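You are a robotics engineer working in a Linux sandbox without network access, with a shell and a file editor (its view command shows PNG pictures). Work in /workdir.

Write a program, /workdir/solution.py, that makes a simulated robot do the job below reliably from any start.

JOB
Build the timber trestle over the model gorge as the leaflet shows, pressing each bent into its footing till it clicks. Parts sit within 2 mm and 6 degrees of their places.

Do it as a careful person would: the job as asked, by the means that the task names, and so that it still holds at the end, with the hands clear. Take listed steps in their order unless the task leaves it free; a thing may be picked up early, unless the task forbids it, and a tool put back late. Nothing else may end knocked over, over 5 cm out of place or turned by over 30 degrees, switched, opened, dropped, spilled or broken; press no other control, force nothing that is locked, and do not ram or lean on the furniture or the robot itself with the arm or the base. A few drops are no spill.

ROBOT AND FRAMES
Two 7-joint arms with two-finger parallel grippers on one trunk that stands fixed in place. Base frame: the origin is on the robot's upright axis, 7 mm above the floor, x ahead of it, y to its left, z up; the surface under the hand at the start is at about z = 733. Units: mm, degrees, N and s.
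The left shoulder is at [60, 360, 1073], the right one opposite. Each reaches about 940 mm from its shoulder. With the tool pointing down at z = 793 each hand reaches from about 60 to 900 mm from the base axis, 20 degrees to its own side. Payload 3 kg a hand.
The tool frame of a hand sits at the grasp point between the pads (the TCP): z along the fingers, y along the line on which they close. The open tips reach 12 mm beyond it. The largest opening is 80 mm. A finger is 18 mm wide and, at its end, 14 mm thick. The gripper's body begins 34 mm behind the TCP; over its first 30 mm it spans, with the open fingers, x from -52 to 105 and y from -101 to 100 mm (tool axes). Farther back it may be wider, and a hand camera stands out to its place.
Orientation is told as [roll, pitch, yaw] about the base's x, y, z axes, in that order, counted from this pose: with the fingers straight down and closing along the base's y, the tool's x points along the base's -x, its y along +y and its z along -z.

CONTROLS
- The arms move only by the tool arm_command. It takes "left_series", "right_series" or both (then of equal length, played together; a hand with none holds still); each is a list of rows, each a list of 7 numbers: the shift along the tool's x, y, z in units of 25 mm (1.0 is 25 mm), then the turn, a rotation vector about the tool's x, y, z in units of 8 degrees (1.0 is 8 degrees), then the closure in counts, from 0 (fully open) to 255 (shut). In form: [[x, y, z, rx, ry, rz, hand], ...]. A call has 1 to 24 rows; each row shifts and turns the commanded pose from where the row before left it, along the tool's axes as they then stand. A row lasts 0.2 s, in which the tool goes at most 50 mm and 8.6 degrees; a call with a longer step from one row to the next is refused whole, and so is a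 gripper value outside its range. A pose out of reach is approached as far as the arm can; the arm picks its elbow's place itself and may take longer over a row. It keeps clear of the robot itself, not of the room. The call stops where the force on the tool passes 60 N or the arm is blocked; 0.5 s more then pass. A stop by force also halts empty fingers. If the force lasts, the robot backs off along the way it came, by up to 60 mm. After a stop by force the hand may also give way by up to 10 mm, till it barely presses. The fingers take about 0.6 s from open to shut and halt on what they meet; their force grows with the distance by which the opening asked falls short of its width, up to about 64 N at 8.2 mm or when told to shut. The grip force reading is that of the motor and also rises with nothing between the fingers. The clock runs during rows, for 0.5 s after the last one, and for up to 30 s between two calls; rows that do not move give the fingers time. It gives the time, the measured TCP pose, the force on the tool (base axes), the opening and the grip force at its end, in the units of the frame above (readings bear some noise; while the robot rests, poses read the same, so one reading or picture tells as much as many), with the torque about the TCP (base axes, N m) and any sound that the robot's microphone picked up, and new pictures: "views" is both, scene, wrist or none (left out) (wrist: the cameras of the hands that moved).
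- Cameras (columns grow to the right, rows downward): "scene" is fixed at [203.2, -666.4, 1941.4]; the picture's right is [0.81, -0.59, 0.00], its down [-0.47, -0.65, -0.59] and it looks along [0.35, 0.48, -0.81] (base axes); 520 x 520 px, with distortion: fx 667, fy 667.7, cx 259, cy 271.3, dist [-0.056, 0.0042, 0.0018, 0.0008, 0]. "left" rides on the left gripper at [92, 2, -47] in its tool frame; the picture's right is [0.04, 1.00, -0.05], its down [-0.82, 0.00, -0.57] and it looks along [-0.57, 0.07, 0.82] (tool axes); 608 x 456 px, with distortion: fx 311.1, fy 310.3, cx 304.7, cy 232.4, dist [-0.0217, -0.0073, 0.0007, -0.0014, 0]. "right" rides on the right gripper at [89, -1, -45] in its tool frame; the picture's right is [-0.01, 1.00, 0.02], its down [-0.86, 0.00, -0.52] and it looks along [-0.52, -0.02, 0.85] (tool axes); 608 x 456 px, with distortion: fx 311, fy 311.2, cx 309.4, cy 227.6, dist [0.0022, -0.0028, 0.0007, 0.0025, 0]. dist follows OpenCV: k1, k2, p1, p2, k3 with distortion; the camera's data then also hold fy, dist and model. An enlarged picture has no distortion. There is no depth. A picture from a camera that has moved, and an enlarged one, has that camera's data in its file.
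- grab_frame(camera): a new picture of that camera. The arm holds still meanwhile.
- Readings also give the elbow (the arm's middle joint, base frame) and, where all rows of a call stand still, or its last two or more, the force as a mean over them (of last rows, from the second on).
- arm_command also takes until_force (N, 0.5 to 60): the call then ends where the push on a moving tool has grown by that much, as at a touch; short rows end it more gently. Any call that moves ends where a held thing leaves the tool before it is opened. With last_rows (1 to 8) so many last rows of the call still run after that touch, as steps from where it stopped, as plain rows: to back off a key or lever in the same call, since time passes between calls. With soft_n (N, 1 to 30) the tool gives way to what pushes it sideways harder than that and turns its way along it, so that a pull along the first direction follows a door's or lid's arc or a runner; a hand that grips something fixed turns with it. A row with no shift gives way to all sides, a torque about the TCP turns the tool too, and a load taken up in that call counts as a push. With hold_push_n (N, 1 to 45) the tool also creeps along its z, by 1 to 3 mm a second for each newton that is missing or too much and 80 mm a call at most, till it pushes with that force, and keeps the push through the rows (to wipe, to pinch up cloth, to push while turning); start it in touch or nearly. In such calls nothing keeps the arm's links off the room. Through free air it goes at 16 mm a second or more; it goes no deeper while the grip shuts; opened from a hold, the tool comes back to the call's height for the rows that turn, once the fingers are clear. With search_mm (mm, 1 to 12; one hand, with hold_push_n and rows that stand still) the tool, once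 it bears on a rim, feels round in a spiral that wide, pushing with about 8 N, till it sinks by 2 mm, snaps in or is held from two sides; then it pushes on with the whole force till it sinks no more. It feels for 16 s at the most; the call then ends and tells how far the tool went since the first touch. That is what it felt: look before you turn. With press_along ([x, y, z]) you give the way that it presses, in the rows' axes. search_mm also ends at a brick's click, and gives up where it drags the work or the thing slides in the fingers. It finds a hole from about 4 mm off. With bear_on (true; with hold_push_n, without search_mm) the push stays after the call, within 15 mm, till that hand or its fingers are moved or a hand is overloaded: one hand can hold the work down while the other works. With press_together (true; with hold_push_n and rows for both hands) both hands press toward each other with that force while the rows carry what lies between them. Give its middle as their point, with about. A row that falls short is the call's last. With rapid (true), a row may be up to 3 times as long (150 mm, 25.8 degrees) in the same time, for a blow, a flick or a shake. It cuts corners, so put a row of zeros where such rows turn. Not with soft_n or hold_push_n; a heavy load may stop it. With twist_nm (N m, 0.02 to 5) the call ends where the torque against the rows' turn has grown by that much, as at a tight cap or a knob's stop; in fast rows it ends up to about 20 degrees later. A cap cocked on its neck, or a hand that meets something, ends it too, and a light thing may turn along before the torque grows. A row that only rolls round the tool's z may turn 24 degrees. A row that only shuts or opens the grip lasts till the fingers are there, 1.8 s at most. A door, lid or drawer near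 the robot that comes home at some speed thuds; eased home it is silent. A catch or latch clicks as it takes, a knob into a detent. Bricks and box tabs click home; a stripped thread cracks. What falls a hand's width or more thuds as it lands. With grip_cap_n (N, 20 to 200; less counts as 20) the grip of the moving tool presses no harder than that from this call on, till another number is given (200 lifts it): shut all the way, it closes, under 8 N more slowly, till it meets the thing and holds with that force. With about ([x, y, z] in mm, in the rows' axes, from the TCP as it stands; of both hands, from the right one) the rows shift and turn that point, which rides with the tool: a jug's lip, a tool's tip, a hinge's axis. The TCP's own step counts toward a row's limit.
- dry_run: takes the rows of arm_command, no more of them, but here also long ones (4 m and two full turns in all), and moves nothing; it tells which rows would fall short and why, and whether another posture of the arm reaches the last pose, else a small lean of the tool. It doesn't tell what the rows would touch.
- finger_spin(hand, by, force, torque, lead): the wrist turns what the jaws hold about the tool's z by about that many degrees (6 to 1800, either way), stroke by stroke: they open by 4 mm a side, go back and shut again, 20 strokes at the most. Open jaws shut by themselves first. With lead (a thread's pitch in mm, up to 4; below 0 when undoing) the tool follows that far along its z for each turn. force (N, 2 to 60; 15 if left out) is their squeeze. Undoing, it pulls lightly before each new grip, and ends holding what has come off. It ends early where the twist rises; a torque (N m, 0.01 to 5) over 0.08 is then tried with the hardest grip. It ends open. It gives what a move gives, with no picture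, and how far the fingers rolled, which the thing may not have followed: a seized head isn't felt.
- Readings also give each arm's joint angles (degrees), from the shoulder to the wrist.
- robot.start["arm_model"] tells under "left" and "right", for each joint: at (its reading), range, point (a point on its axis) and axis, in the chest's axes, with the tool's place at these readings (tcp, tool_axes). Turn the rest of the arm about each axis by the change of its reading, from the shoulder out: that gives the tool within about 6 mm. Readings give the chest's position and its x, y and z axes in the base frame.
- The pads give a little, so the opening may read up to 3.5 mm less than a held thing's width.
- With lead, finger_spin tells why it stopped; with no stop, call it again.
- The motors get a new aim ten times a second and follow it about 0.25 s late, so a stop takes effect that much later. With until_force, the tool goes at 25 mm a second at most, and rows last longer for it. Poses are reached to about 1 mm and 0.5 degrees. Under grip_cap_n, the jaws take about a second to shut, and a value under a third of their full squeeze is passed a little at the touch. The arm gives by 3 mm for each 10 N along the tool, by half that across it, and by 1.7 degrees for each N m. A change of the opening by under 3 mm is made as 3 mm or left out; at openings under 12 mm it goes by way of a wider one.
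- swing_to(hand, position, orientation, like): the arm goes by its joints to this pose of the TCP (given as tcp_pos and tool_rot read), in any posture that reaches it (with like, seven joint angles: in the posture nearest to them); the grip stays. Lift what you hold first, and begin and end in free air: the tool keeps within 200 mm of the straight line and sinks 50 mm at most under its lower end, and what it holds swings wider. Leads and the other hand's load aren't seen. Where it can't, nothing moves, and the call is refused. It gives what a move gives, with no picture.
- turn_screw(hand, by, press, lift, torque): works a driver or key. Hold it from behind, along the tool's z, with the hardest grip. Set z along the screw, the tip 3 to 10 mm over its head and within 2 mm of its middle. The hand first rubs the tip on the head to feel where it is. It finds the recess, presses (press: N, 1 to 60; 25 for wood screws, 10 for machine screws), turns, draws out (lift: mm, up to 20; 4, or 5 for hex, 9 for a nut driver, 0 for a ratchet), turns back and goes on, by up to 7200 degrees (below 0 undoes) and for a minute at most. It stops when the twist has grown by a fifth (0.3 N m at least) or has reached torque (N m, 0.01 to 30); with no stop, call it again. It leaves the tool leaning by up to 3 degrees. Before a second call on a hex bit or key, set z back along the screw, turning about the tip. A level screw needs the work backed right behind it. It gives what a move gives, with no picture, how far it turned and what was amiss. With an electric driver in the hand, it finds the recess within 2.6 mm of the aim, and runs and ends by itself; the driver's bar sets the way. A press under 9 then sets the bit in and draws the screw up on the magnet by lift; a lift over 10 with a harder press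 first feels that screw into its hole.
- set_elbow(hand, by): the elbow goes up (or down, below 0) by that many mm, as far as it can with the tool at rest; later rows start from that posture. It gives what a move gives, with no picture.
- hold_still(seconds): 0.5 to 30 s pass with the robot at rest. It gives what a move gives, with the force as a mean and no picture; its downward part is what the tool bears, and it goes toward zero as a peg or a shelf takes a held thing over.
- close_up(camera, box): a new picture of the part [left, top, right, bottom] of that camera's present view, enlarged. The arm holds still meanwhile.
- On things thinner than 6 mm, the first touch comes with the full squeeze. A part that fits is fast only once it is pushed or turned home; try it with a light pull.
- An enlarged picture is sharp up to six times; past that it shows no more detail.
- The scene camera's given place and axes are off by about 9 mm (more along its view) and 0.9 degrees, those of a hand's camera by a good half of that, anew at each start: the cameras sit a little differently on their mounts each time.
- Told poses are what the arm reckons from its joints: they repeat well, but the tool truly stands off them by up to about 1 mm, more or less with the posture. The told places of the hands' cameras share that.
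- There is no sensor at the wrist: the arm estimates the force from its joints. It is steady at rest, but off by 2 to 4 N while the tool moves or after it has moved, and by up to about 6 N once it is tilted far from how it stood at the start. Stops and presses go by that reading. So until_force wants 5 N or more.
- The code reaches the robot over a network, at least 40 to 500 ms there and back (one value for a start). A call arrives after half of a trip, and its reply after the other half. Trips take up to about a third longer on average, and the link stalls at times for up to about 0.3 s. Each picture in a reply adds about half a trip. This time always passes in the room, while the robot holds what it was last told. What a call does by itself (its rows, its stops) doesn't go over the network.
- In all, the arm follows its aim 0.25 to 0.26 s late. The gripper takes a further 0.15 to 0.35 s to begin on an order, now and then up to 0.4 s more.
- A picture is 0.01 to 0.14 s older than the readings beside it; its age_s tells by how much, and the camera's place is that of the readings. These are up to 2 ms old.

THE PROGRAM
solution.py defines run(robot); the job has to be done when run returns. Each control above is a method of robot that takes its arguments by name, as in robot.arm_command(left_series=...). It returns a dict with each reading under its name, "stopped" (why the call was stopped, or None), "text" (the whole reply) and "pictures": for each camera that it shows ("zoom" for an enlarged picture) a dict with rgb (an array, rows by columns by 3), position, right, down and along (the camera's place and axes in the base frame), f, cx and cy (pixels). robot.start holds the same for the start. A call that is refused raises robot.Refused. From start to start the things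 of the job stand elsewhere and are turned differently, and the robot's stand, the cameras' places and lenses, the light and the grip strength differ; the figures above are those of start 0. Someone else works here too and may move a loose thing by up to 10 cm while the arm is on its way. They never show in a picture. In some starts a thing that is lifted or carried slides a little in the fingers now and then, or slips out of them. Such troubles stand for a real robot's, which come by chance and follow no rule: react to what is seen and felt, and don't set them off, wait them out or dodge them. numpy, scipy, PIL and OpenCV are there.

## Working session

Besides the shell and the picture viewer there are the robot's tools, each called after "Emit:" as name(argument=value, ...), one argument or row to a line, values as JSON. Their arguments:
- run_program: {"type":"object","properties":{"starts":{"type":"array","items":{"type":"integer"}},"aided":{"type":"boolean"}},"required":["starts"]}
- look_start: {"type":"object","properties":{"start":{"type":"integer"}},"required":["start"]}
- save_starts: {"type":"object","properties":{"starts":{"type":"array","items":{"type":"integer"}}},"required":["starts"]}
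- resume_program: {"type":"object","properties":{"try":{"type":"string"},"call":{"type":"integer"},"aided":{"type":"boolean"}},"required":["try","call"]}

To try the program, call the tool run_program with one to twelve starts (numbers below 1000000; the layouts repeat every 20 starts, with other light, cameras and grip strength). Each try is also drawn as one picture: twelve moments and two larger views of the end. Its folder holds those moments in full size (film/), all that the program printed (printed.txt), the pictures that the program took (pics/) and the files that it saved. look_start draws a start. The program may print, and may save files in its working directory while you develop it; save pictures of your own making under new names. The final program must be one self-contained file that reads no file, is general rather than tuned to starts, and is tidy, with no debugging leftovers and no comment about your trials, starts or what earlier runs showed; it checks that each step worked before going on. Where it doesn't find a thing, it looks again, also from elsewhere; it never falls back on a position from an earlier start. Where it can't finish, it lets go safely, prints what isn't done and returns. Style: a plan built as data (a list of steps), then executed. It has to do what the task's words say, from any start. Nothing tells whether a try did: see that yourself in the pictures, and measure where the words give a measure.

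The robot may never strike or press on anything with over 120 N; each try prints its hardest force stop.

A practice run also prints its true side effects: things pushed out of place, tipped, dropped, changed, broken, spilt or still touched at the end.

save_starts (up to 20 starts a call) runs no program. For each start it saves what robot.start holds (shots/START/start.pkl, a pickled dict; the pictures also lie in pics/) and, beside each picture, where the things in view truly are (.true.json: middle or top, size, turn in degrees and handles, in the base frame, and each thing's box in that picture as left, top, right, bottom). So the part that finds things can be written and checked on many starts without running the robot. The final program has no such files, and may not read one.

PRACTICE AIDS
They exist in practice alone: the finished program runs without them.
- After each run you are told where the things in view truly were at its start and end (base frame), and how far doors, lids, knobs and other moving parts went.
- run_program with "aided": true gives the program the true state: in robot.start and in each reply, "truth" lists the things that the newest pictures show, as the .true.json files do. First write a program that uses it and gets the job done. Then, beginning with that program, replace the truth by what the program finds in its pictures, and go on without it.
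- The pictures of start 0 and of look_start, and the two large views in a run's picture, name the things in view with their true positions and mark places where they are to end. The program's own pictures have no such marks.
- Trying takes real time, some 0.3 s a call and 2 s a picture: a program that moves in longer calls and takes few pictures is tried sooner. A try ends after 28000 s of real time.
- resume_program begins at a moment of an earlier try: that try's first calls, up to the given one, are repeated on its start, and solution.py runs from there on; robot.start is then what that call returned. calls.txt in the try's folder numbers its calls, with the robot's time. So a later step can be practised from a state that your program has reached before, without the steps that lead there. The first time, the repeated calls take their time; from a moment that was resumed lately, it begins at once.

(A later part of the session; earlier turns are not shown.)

Emit:
run_program(
  starts=[50,51,52,53,54,55,57,58,59],
  aided=true,
)

```text
start 50: the program ran to its end; ended at 52 s after 41 calls; force stops 0; side effects: none; picture: runs/011_start50/film.png
truly, at the start (base frame, mm): stone abutment middle [867.0, -448.0, 745.0], turned -61.0 degrees; fire barrel platform middle [552.0, -285.0, 745.0], turned -160.0 degrees; stone abutment middle [808.0, -292.0, 758.0], turned 74.0 degrees; fire barrel platform middle [581.0, -225.0, 745.0], turned -37.0 degrees; stringer span middle [634.0, -344.0, 755.0], turned -92.0 degrees; stringer span middle [691.0, -346.0, 755.0], turned -92.0 degrees; stringer span middle [748.0, -348.0, 755.0], turned -92.0 degrees; bridge track middle [668.0, -103.0, 762.0], turned -92.0 degrees; short trestle bent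 middle [670.0, 198.0, 770.0], turned 86.0 degrees; medium trestle bent middle [790.0, 108.0, 780.0], turned 91.0 degrees; tall trestle bent middle [676.0, 89.0, 787.0], turned 88.0 degrees; medium trestle bent middle [792.0, 174.0, 780.0], turned 88.0 degrees; short trestle bent middle [673.0, 120.0, 770.0], turned 87.0 degrees; model gorge middle [751.0, -106.0, 784.0], turned -92.0 degrees; trestle board middle [729.0, -105.0, 747.0], turned -92.0 degrees
truly, at the end (base frame, mm): stone abutment middle [867.0, -448.0, 745.0], turned -61.0 degrees; fire barrel platform middle [552.0, -285.0, 745.0], turned -160.0 degrees; stone abutment middle [808.0, -292.0, 758.0], turned 74.0 degrees; fire barrel platform middle [581.0, -225.0, 745.0], turned -37.0 degrees; stringer span middle [634.0, -344.0, 755.0], turned -92.0 degrees; stringer span middle [691.0, -346.0, 755.0], turned -92.0 degrees; stringer span middle [748.0, -348.0, 755.0], turned -92.0 degrees; bridge track middle [668.0, -103.0, 762.0], turned -92.0 degrees; short trestle bent middle [670.0, 198.0, 770.0], turned 86.0 degrees; medium trestle bent middle [790.0, 108.0, 780.0], turned 91.0 degrees; tall trestle bent middle [676.0, 89.0, 787.0], turned 88.0 degrees; medium trestle bent middle [792.0, 174.0, 780.0], turned 88.0 degrees; short trestle bent middle [673.0, 120.0, 770.0], turned 87.0 degrees; model gorge middle [751.0, -106.0, 784.0], turned -92.0 degrees; trestle board middle [729.0, -105.0, 747.0], turned -92.0 degrees; trestle leaflet middle [1007.0, -93.0, 862.0], turned -89.0 degrees

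start 51: the program ran to its end; ended at 66 s after 41 calls; force stops 0; side effects: none; picture: runs/011_start51/film.png
truly, at the start (base frame, mm): stone abutment middle [797.0, -279.0, 766.0], turned -103.0 degrees; fire barrel platform middle [566.0, 73.0, 767.0], turned 115.0 degrees; stone abutment middle [828.0, -140.0, 766.0], turned 16.0 degrees; fire barrel platform middle [545.0, -213.0, 753.0], turned -127.0 degrees; stringer span middle [633.0, -235.0, 763.0], turned -84.0 degrees; stringer span middle [689.0, -229.0, 763.0], turned -84.0 degrees; stringer span middle [746.0, -222.0, 763.0], turned -84.0 degrees; bridge track middle [633.0, 7.0, 769.0], turned -84.0 degrees; short trestle bent middle [596.0, 266.0, 777.0], turned 105.0 degrees; medium trestle bent middle [713.0, 267.0, 787.0], turned 110.0 degrees; tall trestle bent middle [604.0, 178.0, 794.0], turned 87.0 degrees; medium trestle bent middle [703.0, 311.0, 787.0], turned 111.0 degrees; short trestle bent middle [596.0, 220.0, 777.0], turned 93.0 degrees; contact cleaner can middle [686.0, -492.0, 809.0], turned -21.0 degrees; model gorge middle [715.0, 16.0, 792.0], turned -84.0 degrees; trestle board middle [694.0, 13.0, 754.0], turned -84.0 degrees
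truly, at the end (base frame, mm): stone abutment middle [797.0, -279.0, 766.0], turned -103.0 degrees; fire barrel platform middle [566.0, 73.0, 767.0], turned 115.0 degrees; stone abutment middle [828.0, -140.0, 766.0], turned 16.0 degrees; fire barrel platform middle [545.0, -213.0, 753.0], turned -127.0 degrees; stringer span middle [689.0, -229.0, 763.0], turned -84.0 degrees; stringer span middle [746.0, -222.0, 763.0], turned -84.0 degrees; bridge track middle [633.0, 7.0, 769.0], turned -84.0 degrees; short trestle bent middle [596.0, 266.0, 777.0], turned 105.0 degrees; medium trestle bent middle [713.0, 267.0, 787.0], turned 110.0 degrees; tall trestle bent middle [604.0, 178.0, 794.0], turned 87.0 degrees; medium trestle bent middle [703.0, 311.0, 787.0], turned 111.0 degrees; short trestle bent middle [596.0, 220.0, 777.0], turned 93.0 degrees; model gorge middle [715.0, 16.0, 792.0], turned -84.0 degrees; trestle leaflet middle [959.0, 40.0, 873.0], turned -85.0 degrees; trestle board middle [694.0, 13.0, 754.0], turned -84.0 degrees
right 0 0 (np.float64(1.236965324204977), np.float64(0.11206291926005818)) None
right 0 -10 (np.float64(1.4302362488858575), np.float64(0.25514427057253747)) None

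start 52: the program ran to its end; ended at 51 s after 41 calls; force stops 0; side effects: none; picture: runs/011_start52/film.png
truly, at the start (base frame, mm): stone abutment middle [809.0, 71.0, 756.0], turned -105.0 degrees; fire barrel platform middle [687.0, 297.0, 756.0], turned -56.0 degrees; stone abutment middle [806.0, -124.0, 756.0], turned 73.0 degrees; fire barrel platform middle [566.0, -73.0, 743.0], turned -81.0 degrees; stringer span middle [636.0, -126.0, 753.0], turned -87.0 degrees; stringer span middle [690.0, -123.0, 753.0], turned -87.0 degrees; stringer span middle [743.0, -120.0, 753.0], turned -87.0 degrees; bridge track middle [649.0, 103.0, 759.0], turned -87.0 degrees; short trestle bent middle [616.0, 355.0, 766.0], turned 85.0 degrees; medium trestle bent middle [749.0, 345.0, 776.0], turned 87.0 degrees; tall trestle bent middle [640.0, 285.0, 782.0], turned 93.0 degrees; medium trestle bent middle [720.0, 387.0, 776.0], turned 112.0 degrees; short trestle bent middle [638.0, 327.0, 766.0], turned 93.0 degrees; model gorge middle [727.0, 108.0, 780.0], turned -87.0 degrees; trestle board middle [706.0, 107.0, 745.0], turned -87.0 degrees
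truly, at the end (base frame, mm): stone abutment middle [809.0, 71.0, 756.0], turned -105.0 degrees; fire barrel platform middle [687.0, 297.0, 756.0], turned -56.0 degrees; stone abutment middle [806.0, -124.0, 756.0], turned 73.0 degrees; fire barrel platform middle [566.0, -73.0, 743.0], turned -81.0 degrees; stringer span middle [636.0, -126.0, 753.0], turned -87.0 degrees; stringer span middle [690.0, -123.0, 753.0], turned -87.0 degrees; stringer span middle [743.0, -120.0, 753.0], turned -87.0 degrees; bridge track middle [649.0, 103.0, 759.0], turned -87.0 degrees; short trestle bent middle [616.0, 355.0, 766.0], turned 85.0 degrees; medium trestle bent middle [749.0, 345.0, 776.0], turned 87.0 degrees; tall trestle bent middle [640.0, 285.0, 782.0], turned 93.0 degrees; medium trestle bent middle [720.0, 387.0, 776.0], turned 112.0 degrees; short trestle bent middle [638.0, 327.0, 766.0], turned 93.0 degrees; model gorge middle [727.0, 108.0, 780.0], turned -87.0 degrees; trestle board middle [706.0, 107.0, 745.0], turned -87.0 degrees; trestle leaflet middle [984.0, 104.0, 857.0], turned -84.0 degrees

start 53: the program ran to its end; ended at 67 s after 41 calls; force stops 0; side effects: none; picture: runs/011_start53/film.png
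truly, at the start (base frame, mm): stone abutment middle [817.0, -231.0, 764.0], turned 122.0 degrees; fire barrel platform middle [671.0, 214.0, 765.0], turned -176.0 degrees; stone abutment middle [767.0, -426.0, 751.0], turned -107.0 degrees; fire barrel platform middle [535.0, 179.0, 751.0], turned -68.0 degrees; stringer span middle [614.0, -323.0, 761.0], turned -88.0 degrees; stringer span middle [670.0, -321.0, 761.0], turned -88.0 degrees; stringer span middle [725.0, -318.0, 761.0], turned -88.0 degrees; bridge track middle [632.0, -86.0, 767.0], turned -88.0 degrees; short trestle bent middle [598.0, 199.0, 775.0], turned 106.0 degrees; medium trestle bent middle [735.0, 144.0, 785.0], turned 92.0 degrees; tall trestle bent middle [626.0, 101.0, 792.0], turned 92.0 degrees; medium trestle bent middle [740.0, 214.0, 785.0], turned 92.0 degrees; short trestle bent middle [615.0, 128.0, 775.0], turned 104.0 degrees; model gorge middle [712.0, -83.0, 789.0], turned -88.0 degrees; trestle board middle [691.0, -84.0, 753.0], turned -88.0 degrees
truly, at the end (base frame, mm): stone abutment middle [817.0, -231.0, 764.0], turned 122.0 degrees; fire barrel platform middle [671.0, 214.0, 765.0], turned -176.0 degrees; stone abutment middle [767.0, -426.0, 751.0], turned -107.0 degrees; fire barrel platform middle [535.0, 179.0, 751.0], turned -68.0 degrees; stringer span middle [725.0, -318.0, 761.0], turned -88.0 degrees; bridge track middle [632.0, -86.0, 767.0], turned -88.0 degrees; short trestle bent middle [598.0, 199.0, 775.0], turned 106.0 degrees; medium trestle bent middle [735.0, 144.0, 785.0], turned 92.0 degrees; tall trestle bent middle [626.0, 101.0, 792.0], turned 92.0 degrees; medium trestle bent middle [740.0, 214.0, 785.0], turned 92.0 degrees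; short trestle bent middle [615.0, 128.0, 775.0], turned 104.0 degrees; model gorge middle [712.0, -83.0, 789.0], turned -88.0 degrees; trestle board middle [691.0, -84.0, 753.0], turned -88.0 degrees; trestle leaflet middle [972.0, -28.0, 868.0], turned -89.0 degrees
right -40 12 (np.float64(1.2231255575651547), np.float64(0.13639297445718532)) None
right -85 -10 (np.float64(1.6744335546348301), np.float64(0.17004602575118383)) None
right -160 290 570.5730529659197 (np.float64(1.4364862486847958), np.float64(0.1240809243397098)) None
right -90 250 636.104426076938 (np.float64(1.4135598750949308), np.float64(0.12382306949946494)) None

start 54: the program ran to its end; ended at 57 s after 41 calls; force stops 0; side effects: none; picture: runs/011_start54/film.png
truly, at the start (base frame, mm): stone abutment middle [773.0, -321.0, 747.0], turned 85.0 degrees; fire barrel platform middle [537.0, -203.0, 748.0], turned -17.0 degrees; stone abutment middle [853.0, -74.0, 756.0], turned 76.0 degrees; fire barrel platform middle [578.0, 23.0, 746.0], turned -101.0 degrees; stringer span middle [638.0, -224.0, 758.0], turned -89.0 degrees; stringer span middle [692.0, -223.0, 758.0], turned -89.0 degrees; stringer span middle [746.0, -222.0, 758.0], turned -89.0 degrees; bridge track middle [660.0, 5.0, 764.0], turned -89.0 degrees; short trestle bent middle [651.0, 284.0, 771.0], turned 97.0 degrees; medium trestle bent middle [769.0, 240.0, 781.0], turned 96.0 degrees; tall trestle bent middle [645.0, 201.0, 787.0], turned 94.0 degrees; medium trestle bent middle [763.0, 274.0, 781.0], turned 91.0 degrees; short trestle bent middle [657.0, 229.0, 771.0], turned 91.0 degrees; model gorge middle [738.0, 7.0, 785.0], turned -89.0 degrees; trestle board middle [717.0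, 7.0, 749.0], turned -89.0 degrees
truly, at the end (base frame, mm): stone abutment middle [773.0, -321.0, 747.0], turned 85.0 degrees; fire barrel platform middle [537.0, -203.0, 748.0], turned -17.0 degrees; stone abutment middle [853.0, -74.0, 756.0], turned 76.0 degrees; fire barrel platform middle [578.0, 23.0, 746.0], turned -101.0 degrees; stringer span middle [746.0, -222.0, 758.0], turned -89.0 degrees; bridge track middle [660.0, 5.0, 764.0], turned -89.0 degrees; short trestle bent middle [651.0, 284.0, 771.0], turned 97.0 degrees; medium trestle bent middle [769.0, 240.0, 781.0], turned 96.0 degrees; tall trestle bent middle [645.0, 201.0, 787.0], turned 94.0 degrees; medium trestle bent middle [763.0, 274.0, 781.0], turned 91.0 degrees; short trestle bent middle [657.0, 229.0, 771.0], turned 91.0 degrees; model gorge middle [738.0, 7.0, 785.0], turned -89.0 degrees; trestle board middle [717.0, 7.0, 749.0], turned -89.0 degrees; trestle leaflet middle [997.0, -4.0, 865.0], turned -89.0 degrees
right 0 -10 (np.float64(1.5522425067210706), np.float64(0.213176576481893)) None
right -160 290 591.2796404777905 (np.float64(1.6221267752978794), np.float64(0.24396899921781784)) None

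start 55: the program ran to its end; ended at 64 s after 41 calls; force stops 0; side effects: none; picture: runs/011_start55/film.png
truly, at the start (base frame, mm): stone abutment middle [868.0, -329.0, 747.0], turned 133.0 degrees; fire barrel platform middle [553.0, 238.0, 747.0], turned 0.0 degrees; stone abutment middle [821.0, -384.0, 760.0], turned -133.0 degrees; fire barrel platform middle [530.0, 20.0, 747.0], turned 140.0 degrees; stringer span middle [611.0, -337.0, 757.0], turned -88.0 degrees; stringer span middle [667.0, -334.0, 757.0], turned -88.0 degrees; stringer span middle [723.0, -332.0, 757.0], turned -88.0 degrees; bridge track middle [629.0, -99.0, 763.0], turned -88.0 degrees; short trestle bent middle [628.0, 199.0, 771.0], turned 84.0 degrees; medium trestle bent middle [735.0, 149.0, 781.0], turned 85.0 degrees; tall trestle bent middle [624.0, 90.0, 788.0], turned 92.0 degrees; medium trestle bent middle [732.0, 181.0, 781.0], turned 93.0 degrees; short trestle bent middle [623.0, 133.0, 771.0], turned 92.0 degrees; model gorge middle [711.0, -96.0, 785.0], turned -88.0 degrees; trestle board middle [689.0, -97.0, 749.0], turned -88.0 degrees
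truly, at the end (base frame, mm): stone abutment middle [868.0, -329.0, 747.0], turned 133.0 degrees; fire barrel platform middle [553.0, 238.0, 747.0], turned 0.0 degrees; stone abutment middle [821.0, -384.0, 760.0], turned -133.0 degrees; fire barrel platform middle [530.0, 20.0, 747.0], turned 140.0 degrees; stringer span middle [611.0, -337.0, 757.0], turned -88.0 degrees; stringer span middle [667.0, -334.0, 757.0], turned -88.0 degrees; stringer span middle [723.0, -332.0, 757.0], turned -88.0 degrees; bridge track middle [629.0, -99.0, 763.0], turned -88.0 degrees; short trestle bent middle [628.0, 199.0, 771.0], turned 84.0 degrees; medium trestle bent middle [735.0, 149.0, 781.0], turned 85.0 degrees; tall trestle bent middle [624.0, 90.0, 788.0], turned 92.0 degrees; medium trestle bent middle [732.0, 181.0, 781.0], turned 93.0 degrees; short trestle bent middle [623.0, 133.0, 771.0], turned 92.0 degrees; model gorge middle [711.0, -96.0, 785.0], turned -88.0 degrees; trestle board middle [689.0, -97.0, 749.0], turned -88.0 degrees; trestle leaflet middle [967.0, -63.0, 867.0], turned -87.0 degrees

start 57: the program ran to its end; ended at 61 s after 41 calls; force stops 0; side effects: none; picture: runs/011_start57/film.png
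truly, at the start (base frame, mm): stone abutment middle [792.0, -287.0, 755.0], turned -9.0 degrees; fire barrel platform middle [541.0, 278.0, 755.0], turned 165.0 degrees; stone abutment middle [785.0, -413.0, 755.0], turned 93.0 degrees; fire barrel platform middle [465.0, -257.0, 755.0], turned 115.0 degrees; stringer span middle [564.0, -295.0, 765.0], turned -92.0 degrees; stringer span middle [620.0, -297.0, 765.0], turned -92.0 degrees; stringer span middle [676.0, -299.0, 765.0], turned -92.0 degrees; bridge track middle [601.0, -59.0, 771.0], turned -92.0 degrees; short trestle bent middle [612.0, 235.0, 779.0], turned 90.0 degrees; medium trestle bent middle [725.0, 179.0, 789.0], turned 88.0 degrees; tall trestle bent middle [626.0, 106.0, 796.0], turned 84.0 degrees; medium trestle bent middle [710.0, 236.0, 789.0], turned 81.0 degrees; short trestle bent middle [605.0, 190.0, 779.0], turned 84.0 degrees; rail cleaner bottle middle [540.0, -490.0, 822.0], turned -117.0 degrees; model gorge middle [682.0, -63.0, 793.0], turned -92.0 degrees; trestle board middle [661.0, -62.0, 757.0], turned -92.0 degrees
truly, at the end (base frame, mm): stone abutment middle [792.0, -287.0, 755.0], turned -9.0 degrees; fire barrel platform middle [541.0, 278.0, 755.0], turned 165.0 degrees; stone abutment middle [785.0, -413.0, 755.0], turned 93.0 degrees; fire barrel platform middle [465.0, -257.0, 755.0], turned 115.0 degrees; stringer span middle [564.0, -295.0, 765.0], turned -92.0 degrees; stringer span middle [620.0, -297.0, 765.0], turned -92.0 degrees; stringer span middle [676.0, -299.0, 765.0], turned -92.0 degrees; bridge track middle [601.0, -59.0, 771.0], turned -92.0 degrees; short trestle bent middle [612.0, 235.0, 779.0], turned 90.0 degrees; medium trestle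 bent middle [725.0, 179.0, 789.0], turned 88.0 degrees; tall trestle bent middle [626.0, 106.0, 796.0], turned 84.0 degrees; medium trestle bent middle [710.0, 236.0, 789.0], turned 81.0 degrees; short trestle bent middle [605.0, 190.0, 779.0], turned 84.0 degrees; model gorge middle [682.0, -63.0, 793.0], turned -92.0 degrees; trestle leaflet middle [934.0, -69.0, 871.0], turned -92.0 degrees; trestle board middle [661.0, -62.0, 757.0], turned -92.0 degrees
left -85 -10 (np.float64(1.255352763668139), np.float64(0.275684417128653)) None

start 58: the program ran to its end; ended at 59 s after 41 calls; force stops 0; side effects: none; picture: runs/011_start58/film.png
truly, at the start (base frame, mm): stone abutment middle [816.0, -334.0, 756.0], turned -35.0 degrees; fire barrel platform middle [608.0, 284.0, 744.0], turned 94.0 degrees; stone abutment middle [908.0, -325.0, 743.0], turned 152.0 degrees; fire barrel platform middle [505.0, -24.0, 744.0], turned 11.0 degrees; stringer span middle [643.0, -307.0, 753.0], turned -88.0 degrees; stringer span middle [697.0, -305.0, 753.0], turned -88.0 degrees; stringer span middle [750.0, -303.0, 753.0], turned -88.0 degrees; bridge track middle [661.0, -79.0, 759.0], turned -88.0 degrees; short trestle bent middle [628.0, 199.0, 767.0], turned 96.0 degrees; medium trestle bent middle [761.0, 142.0, 776.0], turned 92.0 degrees; tall trestle bent middle [657.0, 117.0, 782.0], turned 97.0 degrees; medium trestle bent middle [772.0, 172.0, 776.0], turned 78.0 degrees; short trestle bent middle [647.0, 165.0, 767.0], turned 109.0 degrees; rail cleaner bottle middle [766.0, -485.0, 811.0], turned -165.0 degrees; model gorge middle [738.0, -76.0, 780.0], turned -88.0 degrees; trestle board middle [718.0, -77.0, 745.0],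 turned -88.0 degrees
truly, at the end (base frame, mm): stone abutment middle [816.0, -334.0, 756.0], turned -35.0 degrees; fire barrel platform middle [608.0, 284.0, 744.0], turned 94.0 degrees; stone abutment middle [908.0, -325.0, 743.0], turned 152.0 degrees; fire barrel platform middle [505.0, -24.0, 744.0], turned 11.0 degrees; stringer span middle [643.0, -307.0, 753.0], turned -88.0 degrees; stringer span middle [697.0, -305.0, 753.0], turned -88.0 degrees; stringer span middle [750.0, -303.0, 753.0], turned -88.0 degrees; bridge track middle [661.0, -79.0, 759.0], turned -88.0 degrees; short trestle bent middle [628.0, 199.0, 767.0], turned 96.0 degrees; medium trestle bent middle [761.0, 142.0, 776.0], turned 92.0 degrees; tall trestle bent middle [657.0, 117.0, 782.0], turned 97.0 degrees; medium trestle bent middle [772.0, 172.0, 776.0], turned 78.0 degrees; short trestle bent middle [647.0, 165.0, 767.0], turned 109.0 degrees; model gorge middle [738.0, -76.0, 780.0], turned -88.0 degrees; trestle board middle [718.0, -77.0, 745.0], turned -88.0 degrees; trestle leaflet middle [973.0, -19.0, 858.0], turned -94.0 degrees
left 40 -15 (np.float64(1.4244029389864101), np.float64(0.3034833988211517)) None

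start 59: the program ran to its end; ended at 72 s after 41 calls; force stops 0; side effects: none; picture: runs/011_start59/film.png
truly, at the start (base frame, mm): stone abutment middle [701.0, -363.0, 747.0], turned 152.0 degrees; fire barrel platform middle [504.0, 66.0, 748.0], turned -145.0 degrees; stone abutment middle [808.0, -266.0, 747.0], turned -138.0 degrees; fire barrel platform middle [474.0, -81.0, 748.0], turned 22.0 degrees; stringer span middle [575.0, -244.0, 757.0], turned -92.0 degrees; stringer span middle [629.0, -246.0, 757.0], turned -92.0 degrees; stringer span middle [683.0, -247.0, 757.0], turned -92.0 degrees; bridge track middle [608.0, -17.0, 763.0], turned -92.0 degrees; short trestle bent middle [625.0, 263.0, 771.0], turned 84.0 degrees; medium trestle bent middle [714.0, 220.0, 780.0], turned 86.0 degrees; tall trestle bent middle [596.0, 148.0, 787.0], turned 82.0 degrees; medium trestle bent middle [719.0, 265.0, 780.0], turned 101.0 degrees; short trestle bent middle [603.0, 225.0, 771.0], turned 91.0 degrees; model gorge middle [686.0, -20.0, 784.0], turned -92.0 degrees; trestle board middle [666.0, -19.0, 749.0], turned -92.0 degrees; rail cleaner bottle middle [661.0, 430.0, 814.0], turned -155.0 degrees
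truly, at the end (base frame, mm): stone abutment middle [701.0, -363.0, 747.0], turned 152.0 degrees; fire barrel platform middle [504.0, 66.0, 748.0], turned -145.0 degrees; stone abutment middle [808.0, -266.0, 747.0], turned -138.0 degrees; fire barrel platform middle [474.0, -81.0, 748.0], turned 22.0 degrees; stringer span middle [683.0, -247.0, 757.0], turned -92.0 degrees; bridge track middle [608.0, -17.0, 763.0], turned -92.0 degrees; short trestle bent middle [625.0, 263.0, 771.0], turned 84.0 degrees; medium trestle bent middle [714.0, 220.0, 780.0], turned 86.0 degrees; tall trestle bent middle [596.0, 148.0, 787.0], turned 82.0 degrees; medium trestle bent middle [719.0, 265.0, 780.0], turned 101.0 degrees; short trestle bent middle [603.0, 225.0, 771.0], turned 91.0 degrees; model gorge middle [686.0, -20.0, 784.0], turned -92.0 degrees; trestle board middle [666.0, -19.0, 749.0], turned -92.0 degrees; rail cleaner bottle middle [661.0, 430.0, 814.0], turned -155.0 degrees; trestle leaflet middle [941.0, -19.0, 870.0], turned -94.0 degrees
right 0 0 (np.float64(1.3006763483355088), np.float64(0.15689504860437187)) None
```

```bash
cd /workdir && ls -R src dev && cat src/10_geom.py src/20_kit.py
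```

```text
dev:
e1.py
e2.py
e3.py
e4.py
e5.py
e6.py
lay.py
mg.py
mp.py
rec.py
t1.py
t2.py
t3.py
t4.py
t5.py
tools.py
xlib.py

src:
10_geom.py
20_kit.py
30_vision.py
40_arm.py
import itertools
from dataclasses import dataclass, field

import cv2
import numpy as np
from scipy.spatial import ConvexHull
from scipy.spatial.transform import Rotation


# ---------------------------------------------------------------- poses (4 x 4, mm and degrees)

def pose(at=(0, 0, 0), turn=None):
    T = np.eye(4)
    T[:3, 3] = at
    if turn is not None:
        T[:3, :3] = turn
    return T


def spin(vector):
    return cv2.Rodrigues(np.radians(np.asarray(vector, float)))[0]


def spin_of(R):
    return Rotation.from_matrix(R[:3, :3]).as_rotvec(degrees=True)


def shift(x=0.0, y=0.0, z=0.0):
    return pose((x, y, z))


def turned(x=0.0, y=0.0, z=0.0):
    return pose(turn=spin((x, y, z)))


def inverse(T):
    return pose(-T[:3, :3].T @ T[:3, 3], T[:3, :3].T)


def apply(T, points):
    return np.asarray(points, float) @ T[:3, :3].T + T[:3, 3]


def nudged(T, by):
    """T shifted by by[:3] and turned about its own origin by by[3:6], both in the parent's axes."""
    return pose(T[:3, 3] + by[:3], spin(by[3:6]) @ T[:3, :3])


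def gap(A, B):
    """Distance and angle between two poses."""
    return np.linalg.norm(A[:3, 3] - B[:3, 3]), np.linalg.norm(spin_of(A[:3, :3].T @ B[:3, :3]))


def between(A, B, share):
    return nudged(A, share * np.r_[B[:3, 3] - A[:3, 3], spin_of(B[:3, :3] @ A[:3, :3].T)])


def unit(v):
    v = np.asarray(v, float)
    return v / np.maximum(np.linalg.norm(v, axis=-1, keepdims=True), 1e-9)


def heading(T):
    return np.degrees(np.arctan2(T[1, 0], T[0, 0]))


def lean(T):
    """Angle between a pose's z axis and the upright."""
    return np.degrees(np.arccos(np.clip(T[2, 2], -1, 1)))


# ---------------------------------------------------------------- solids

def ring(x, y, z, at=(0, 0)):
    return np.array([(at[0] + a * x / 2, at[1] + b * y / 2, z) for a, b in ((-1, -1), (1, -1), (1, 1), (-1, 1))])


def block(x, y, low, high, at=(0, 0), taper=0.0):
    """A solid is a lower and an upper ring of corners. This one is x by y at its foot."""
    return np.array([ring(x, y, low, at), ring(x - 2 * taper, y - 2 * taper, high, at)])


def drum(lower, upper, low, high, sides=16):
    a = np.arange(sides) * 2 * np.pi / sides
    return np.array([np.c_[r * np.cos(a), r * np.sin(a), np.full(sides, z)] for r, z in ((lower, low), (upper, high))])


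def faces(solid):
    """Outward planes (normal, offset) of a solid: its sides, then its foot and its top."""
    low, high = solid
    normals = unit(np.r_[np.cross(np.roll(low, -1, 0) - low, high - low),
                         [np.cross(low[1] - low[0], low[2] - low[1]), np.cross(high[1] - high[0], high[2] - high[1])]])
    points = np.r_[low, low[:1], high[:1]]
    normals *= np.sign(((points - solid.mean((0, 1))) * normals).sum(1))[:, None]
    return np.c_[normals, -(normals * points).sum(1)]


class Shape:
    """A union of convex solids, with points along the edges of the first `drawn` of them."""

    def __init__(self, solids, drawn=None, step=1.0):
        self.solids = solids
        planes = [faces(s) for s in solids]
        self.planes = np.concatenate(planes)
        self.firsts = np.cumsum([0] + [len(p) for p in planes[:-1]])
        self.corners = np.concatenate([s.reshape(-1, 3) for s in solids])
        self.low, self.high = self.corners.min(0), self.corners.max(0)
        self.middle = (self.low + self.high) / 2
        self.radius = np.linalg.norm(self.corners - self.middle, axis=1).max()
        if drawn != 0:
            self._sample_edges(planes[:drawn], step)

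    def _sample_edges(self, planes, step):
        rows, first = [], 0
        for plane in planes:
            n = len(plane) - 2
            for i in range(n):
                j = (i + 1) % n
                for a, b, other, smooth in ((i, j, n, 0), (n + i, n + j, n + 1, 0), (j, n + j, j, n > 4)):
                    count = max(1, int(np.linalg.norm(self.corners[first + a] - self.corners[first + b]) / step))
                    rows += [(first + a, first + b, (k + 1) / (count + 1), smooth, *plane[i, :3], *plane[other, :3])
                             for k in range(count)]
            first += 2 * n
        rows = np.array(rows)
        a, b = self.corners[rows[:, 0].astype(int)], self.corners[rows[:, 1].astype(int)]
        points, one, two = a + rows[:, 2:3] * (b - a), rows[:, 4:7], rows[:, 7:10]
        keep = np.all([self.distance(points + 0.04 * p - 0.02 * q) > 0.004 for p, q in ((one, two), (two, one))], 0)
        self.samples = rows[keep, :3]
        self.points, self.along, self.smooth = points[keep], unit(b - a)[keep], rows[keep, 3] > 0
        self.sides = np.array([one[keep], two[keep]])

    def distance(self, points):
        """A lower bound of the distance to the shape; negative inside it."""
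        return np.maximum.reduceat(points @ self.planes[:, :3].T + self.planes[:, 3], self.firsts, 1).min(1)

    def hides(self, eye, points, grow=-0.03):
        """Which of the points cannot be seen from the eye."""
        start = self.planes[:, :3] @ eye + self.planes[:, 3] - grow
        rate = (points - eye) @ self.planes[:, :3].T
        cut = -start / np.where(np.abs(rate) < 1e-9, 1e-9, rate)
        enter = np.maximum.reduceat(np.where(rate < -1e-9, cut, 0), self.firsts, 1)
        leave = np.minimum.reduceat(np.where(rate < -1e-9, 1, np.minimum(cut, 1)), self.firsts, 1)
        return (enter < leave).any(1)

    def edges_seen(self, eye, among=slice(None)):
        """Indices of the edge points that show from the eye."""
        index = np.arange(len(self.points))[among]
        front = (self.sides[:, index] * unit(eye - self.points[index])).sum(2) > 0
        index = index[np.where(self.smooth[index], front[0] ^ front[1], front[0] | front[1])]
        return index[~self.hides(eye, self.points[index])]


# ---------------------------------------------------------------- the kit
# Sizes are those of the kit's drawing; one scale, measured on the gorge, applies to all of them.
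# The gorge's frame lies under its middle on the board: x across it away from the robot, y along it.
# Every part's frame lies under its middle, and is parallel to the gorge's once the part is built in.

FOOTINGS = ((0, 56.5, 16.5), (50, 48.5, 30.5), (-50, 48.5, 30.5), (100, 40.5, 50.5), (-100, 40.5, 50.5))
TERRAIN = ((0, 8), (18, 8), (62, 22), (88, 36), (112, 42), (127, 65.9), (150.5, 65.9))
HOLDERS = (((-83, 196), 56.5), ((-83, 241), 40.5), ((-83, 286), 40.5), ((30, 241), 48.5), ((30, 286), 48.5))
BOARD_THICKNESS = 14.0
USUAL_SCALE = 0.955


def walls(x, y, wall_x, wall_y, low, high, at=(0, 0)):
    """Four walls round an opening of x by y."""
    return [solid for side in (-1, 1) for solid in (
        block(x + 2 * wall_x, wall_y, low, high, (at[0], at[1] + side * (y + wall_y) / 2)),
        block(wall_x, y, low, high, (at[0] + side * (x + wall_x) / 2, at[1])))]


def slab(outline, near, far):
    """A solid from four (x, z) corners, drawn out along y."""
    return np.array([[(x, y, z) for x, z in outline] for y in (near, far)], float)


def terrain_solids():
    return [slab([(side * a, 0), (side * b, 0), (side * b, zb), (side * a, za)], -42, 42)[..., [1, 0, 2]]
            for side in (-1, 1) for (a, za), (b, zb) in itertools.pairwise(TERRAIN)]


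def footing_solids():
    return ([solid for y, length, top in FOOTINGS for solid in walls(length, 7.5, 3.85, 3.85, 1, top, (0, y))]
            + [block(22, 8, 66, 70.4, (0, y)) for y in (-139, 139)])


def fixture_solids():
    """The board, the gorge's corner brackets and the bents' holders."""
    return ([block(260, 642, -BOARD_THICKNESS, 0, (-22, 0))]
            + [block(29, 29, 0, 8, (x, y)) for x in (-35, 35) for y in (-144, 144)]
            + [solid for at, length in HOLDERS for solid in walls(length, 7.5, 3.85, 3.85, 0, 5.8, at)])


def bent_solids(sill, height, cap):
    foot, under = sill / 2 - 3, height - 5
    solids = [block(sill, 7, 0, 6), block(cap, 8, under, height)]
    solids += [np.array([ring(3.8, 3.8, 6, (k * foot, 0)), ring(3.8, 3.8, under, (k * 12, 0))])
               for k in (-1, -1 / 3, 1 / 3, 1)]
    pegs = [(5.2, -29), (5.2, 29)] if cap > sill else [(17.5, 0)]
    solids += [block(length, 5.2, height, height + 2.6, (x, 0)) for length, x in pegs]
    storeys = np.linspace((foot, 7), (12, under - 1), 3 if height > 50 else 2)
    braces = [[(-a, za - 1.3), (b, zb - 1.3), (b, zb + 1.3), (-a, za + 1.3)]
              for (a, za), (b, zb) in [*itertools.pairwise(storeys), *zip(storeys[1:-1], storeys[1:-1])]]
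    return solids + [slab(brace, 1.9, 2.8) * (side, side, 1) for brace in braces for side in (-1, 1)]


@dataclass
class Grip:
    """Two opposite faces of a part: the point between them, the axis across them and their distance."""
    point: np.ndarray
    axis: np.ndarray
    width: float
    cost: float = 0.0


class Kind:
    """One sort of part. rests: turns that lay it on its other faces; core: points that show its colour."""

    def __init__(self, name, scale, solids, hull, grips, rests, core, colour, symmetry=2):
        self.name, self.colour = name, colour
        self.shape = Shape([scale * s for s in solids], step=0.7)
        self.hull = Shape([scale * s for s in hull], drawn=0)
        self.core = scale * np.array(core, float)
        self.grips = [Grip(scale * np.array(p, float), unit(a), scale * w, c) for p, a, w, c in grips]
        self.twins = [turned(z=360 * k / symmetry) for k in range(symmetry)]
        self.rests = [self.grounded(turned(*turn)) for turn in [(0, 0, 0), *rests]]

    def grounded(self, turn):
        """The pose with that turn in which the part's middle is over the origin and its lowest point at z = 0."""
        x, y, _ = apply(turn, self.shape.middle)
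        return shift(-x, -y, -apply(turn, self.shape.corners)[:, 2].min()) @ turn


def make_kinds(scale):
    X, Y, Z = np.eye(3)
    kinds = []
    for name, sill, height, cap in (("tall bent", 56, 72, 34), ("medium bent", 48, 58, 76), ("short bent", 40, 38, 34)):
        solids = bent_solids(sill, height, cap)
        kinds.append(Kind(
            name, scale, solids,
            hull=[np.array([ring(sill + 2, 7, 0), ring(29, 7, height)]), block(cap, 8, height - 5, height + 3)],
            grips=[((0, 0, height - 2.5), Y, 8, 0), ((0, 0, height - 2.5), X, cap, 8), ((0, 0, 3), X, sill, 14)],
            rests=[(90, 0, 0)], colour="dark timber",
            core=[k * s[0].mean(0) + (1 - k) * s[1].mean(0) for s in solids[:6] for k in (0.25, 0.75)]))
    kinds.append(Kind(
        "abutment", scale, [*walls(22.6, 8.6, 9.95, 5.95, 0, 5), block(42.5, 20.5, 5, 17.9)],
        hull=[block(42.5, 20.5, 0, 18)],
        grips=[((0, 0, 10), Y, 20, 0), ((0, 0, 10), X, 42, 1), ((0, 0, 9), Z, 18, 2)],
        rests=[(90, 0, 0), (180, 0, 0), (0, 90, 0)], colour="stone", core=[(x, 0, 11) for x in (-14, -5, 5, 14)]))
    kinds.append(Kind(
        "stringer", scale, [*walls(8.8, 88, 8.6, 5.4, 0, 9), block(8.8, 20, 0, 9), block(7, 7, 9, 11.9, taper=0.9)],
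        hull=[block(26, 99, 0, 9), block(7, 7, 9, 12)],
        grips=[((0, 0, 7), X, 26, 0), ((0, 25, 4.5), Z, 9, 4)],
        rests=[(0, 90, 0), (176.5, 0, 0), (0, 163, 0)], colour="light timber",
        core=[(x, y, 6) for x in (-8.5, 8.5) for y in (-42, -21, 0, 21, 42)]))
    kinds.append(Kind(
        "track", scale,
        [block(33, 300, 0, 4), block(1.1, 300, 6.2, 8.2, (-8.8, 0)), block(1.1, 300, 6.2, 8.2, (8.8, 0)),
         *[block(31, 3.6, 4, 6.2, (0, y)) for y in np.arange(46) * 6.5 - 146.25]],
        hull=[block(33, 300, 0, 8.3)], grips=[((0, 0, 4), X, 33, 0), ((0, 0, 4), Z, 8.3, 4)],
        rests=[(0, 180, 0)], colour="sleepers", core=[(0, y, 5) for y in np.linspace(-142, 142, 16)]))
    kinds.append(Kind(
        "platform", scale, [block(18, 18, 0, 5), drum(5.4, 6.3, 5, 8.3), drum(6.3, 6.3, 8.3, 15), drum(6.3, 5.5, 15, 19)],
        hull=[block(18, 18, 0, 5), drum(6.3, 6.3, 5, 19, 8)],
        grips=[((0, 0, 13), axis, 12.4, cost) for axis, cost in ((X, 0), (Y, 0), (X + Y, 2), (X - Y, 2))],
        rests=[(104, 0, 0), (180, 0, 0)], colour="red", core=[(0, 0, 12), (0, 0, 15), (0, 0, 17)], symmetry=4))
    return {kind.name: kind for kind in kinds}
```

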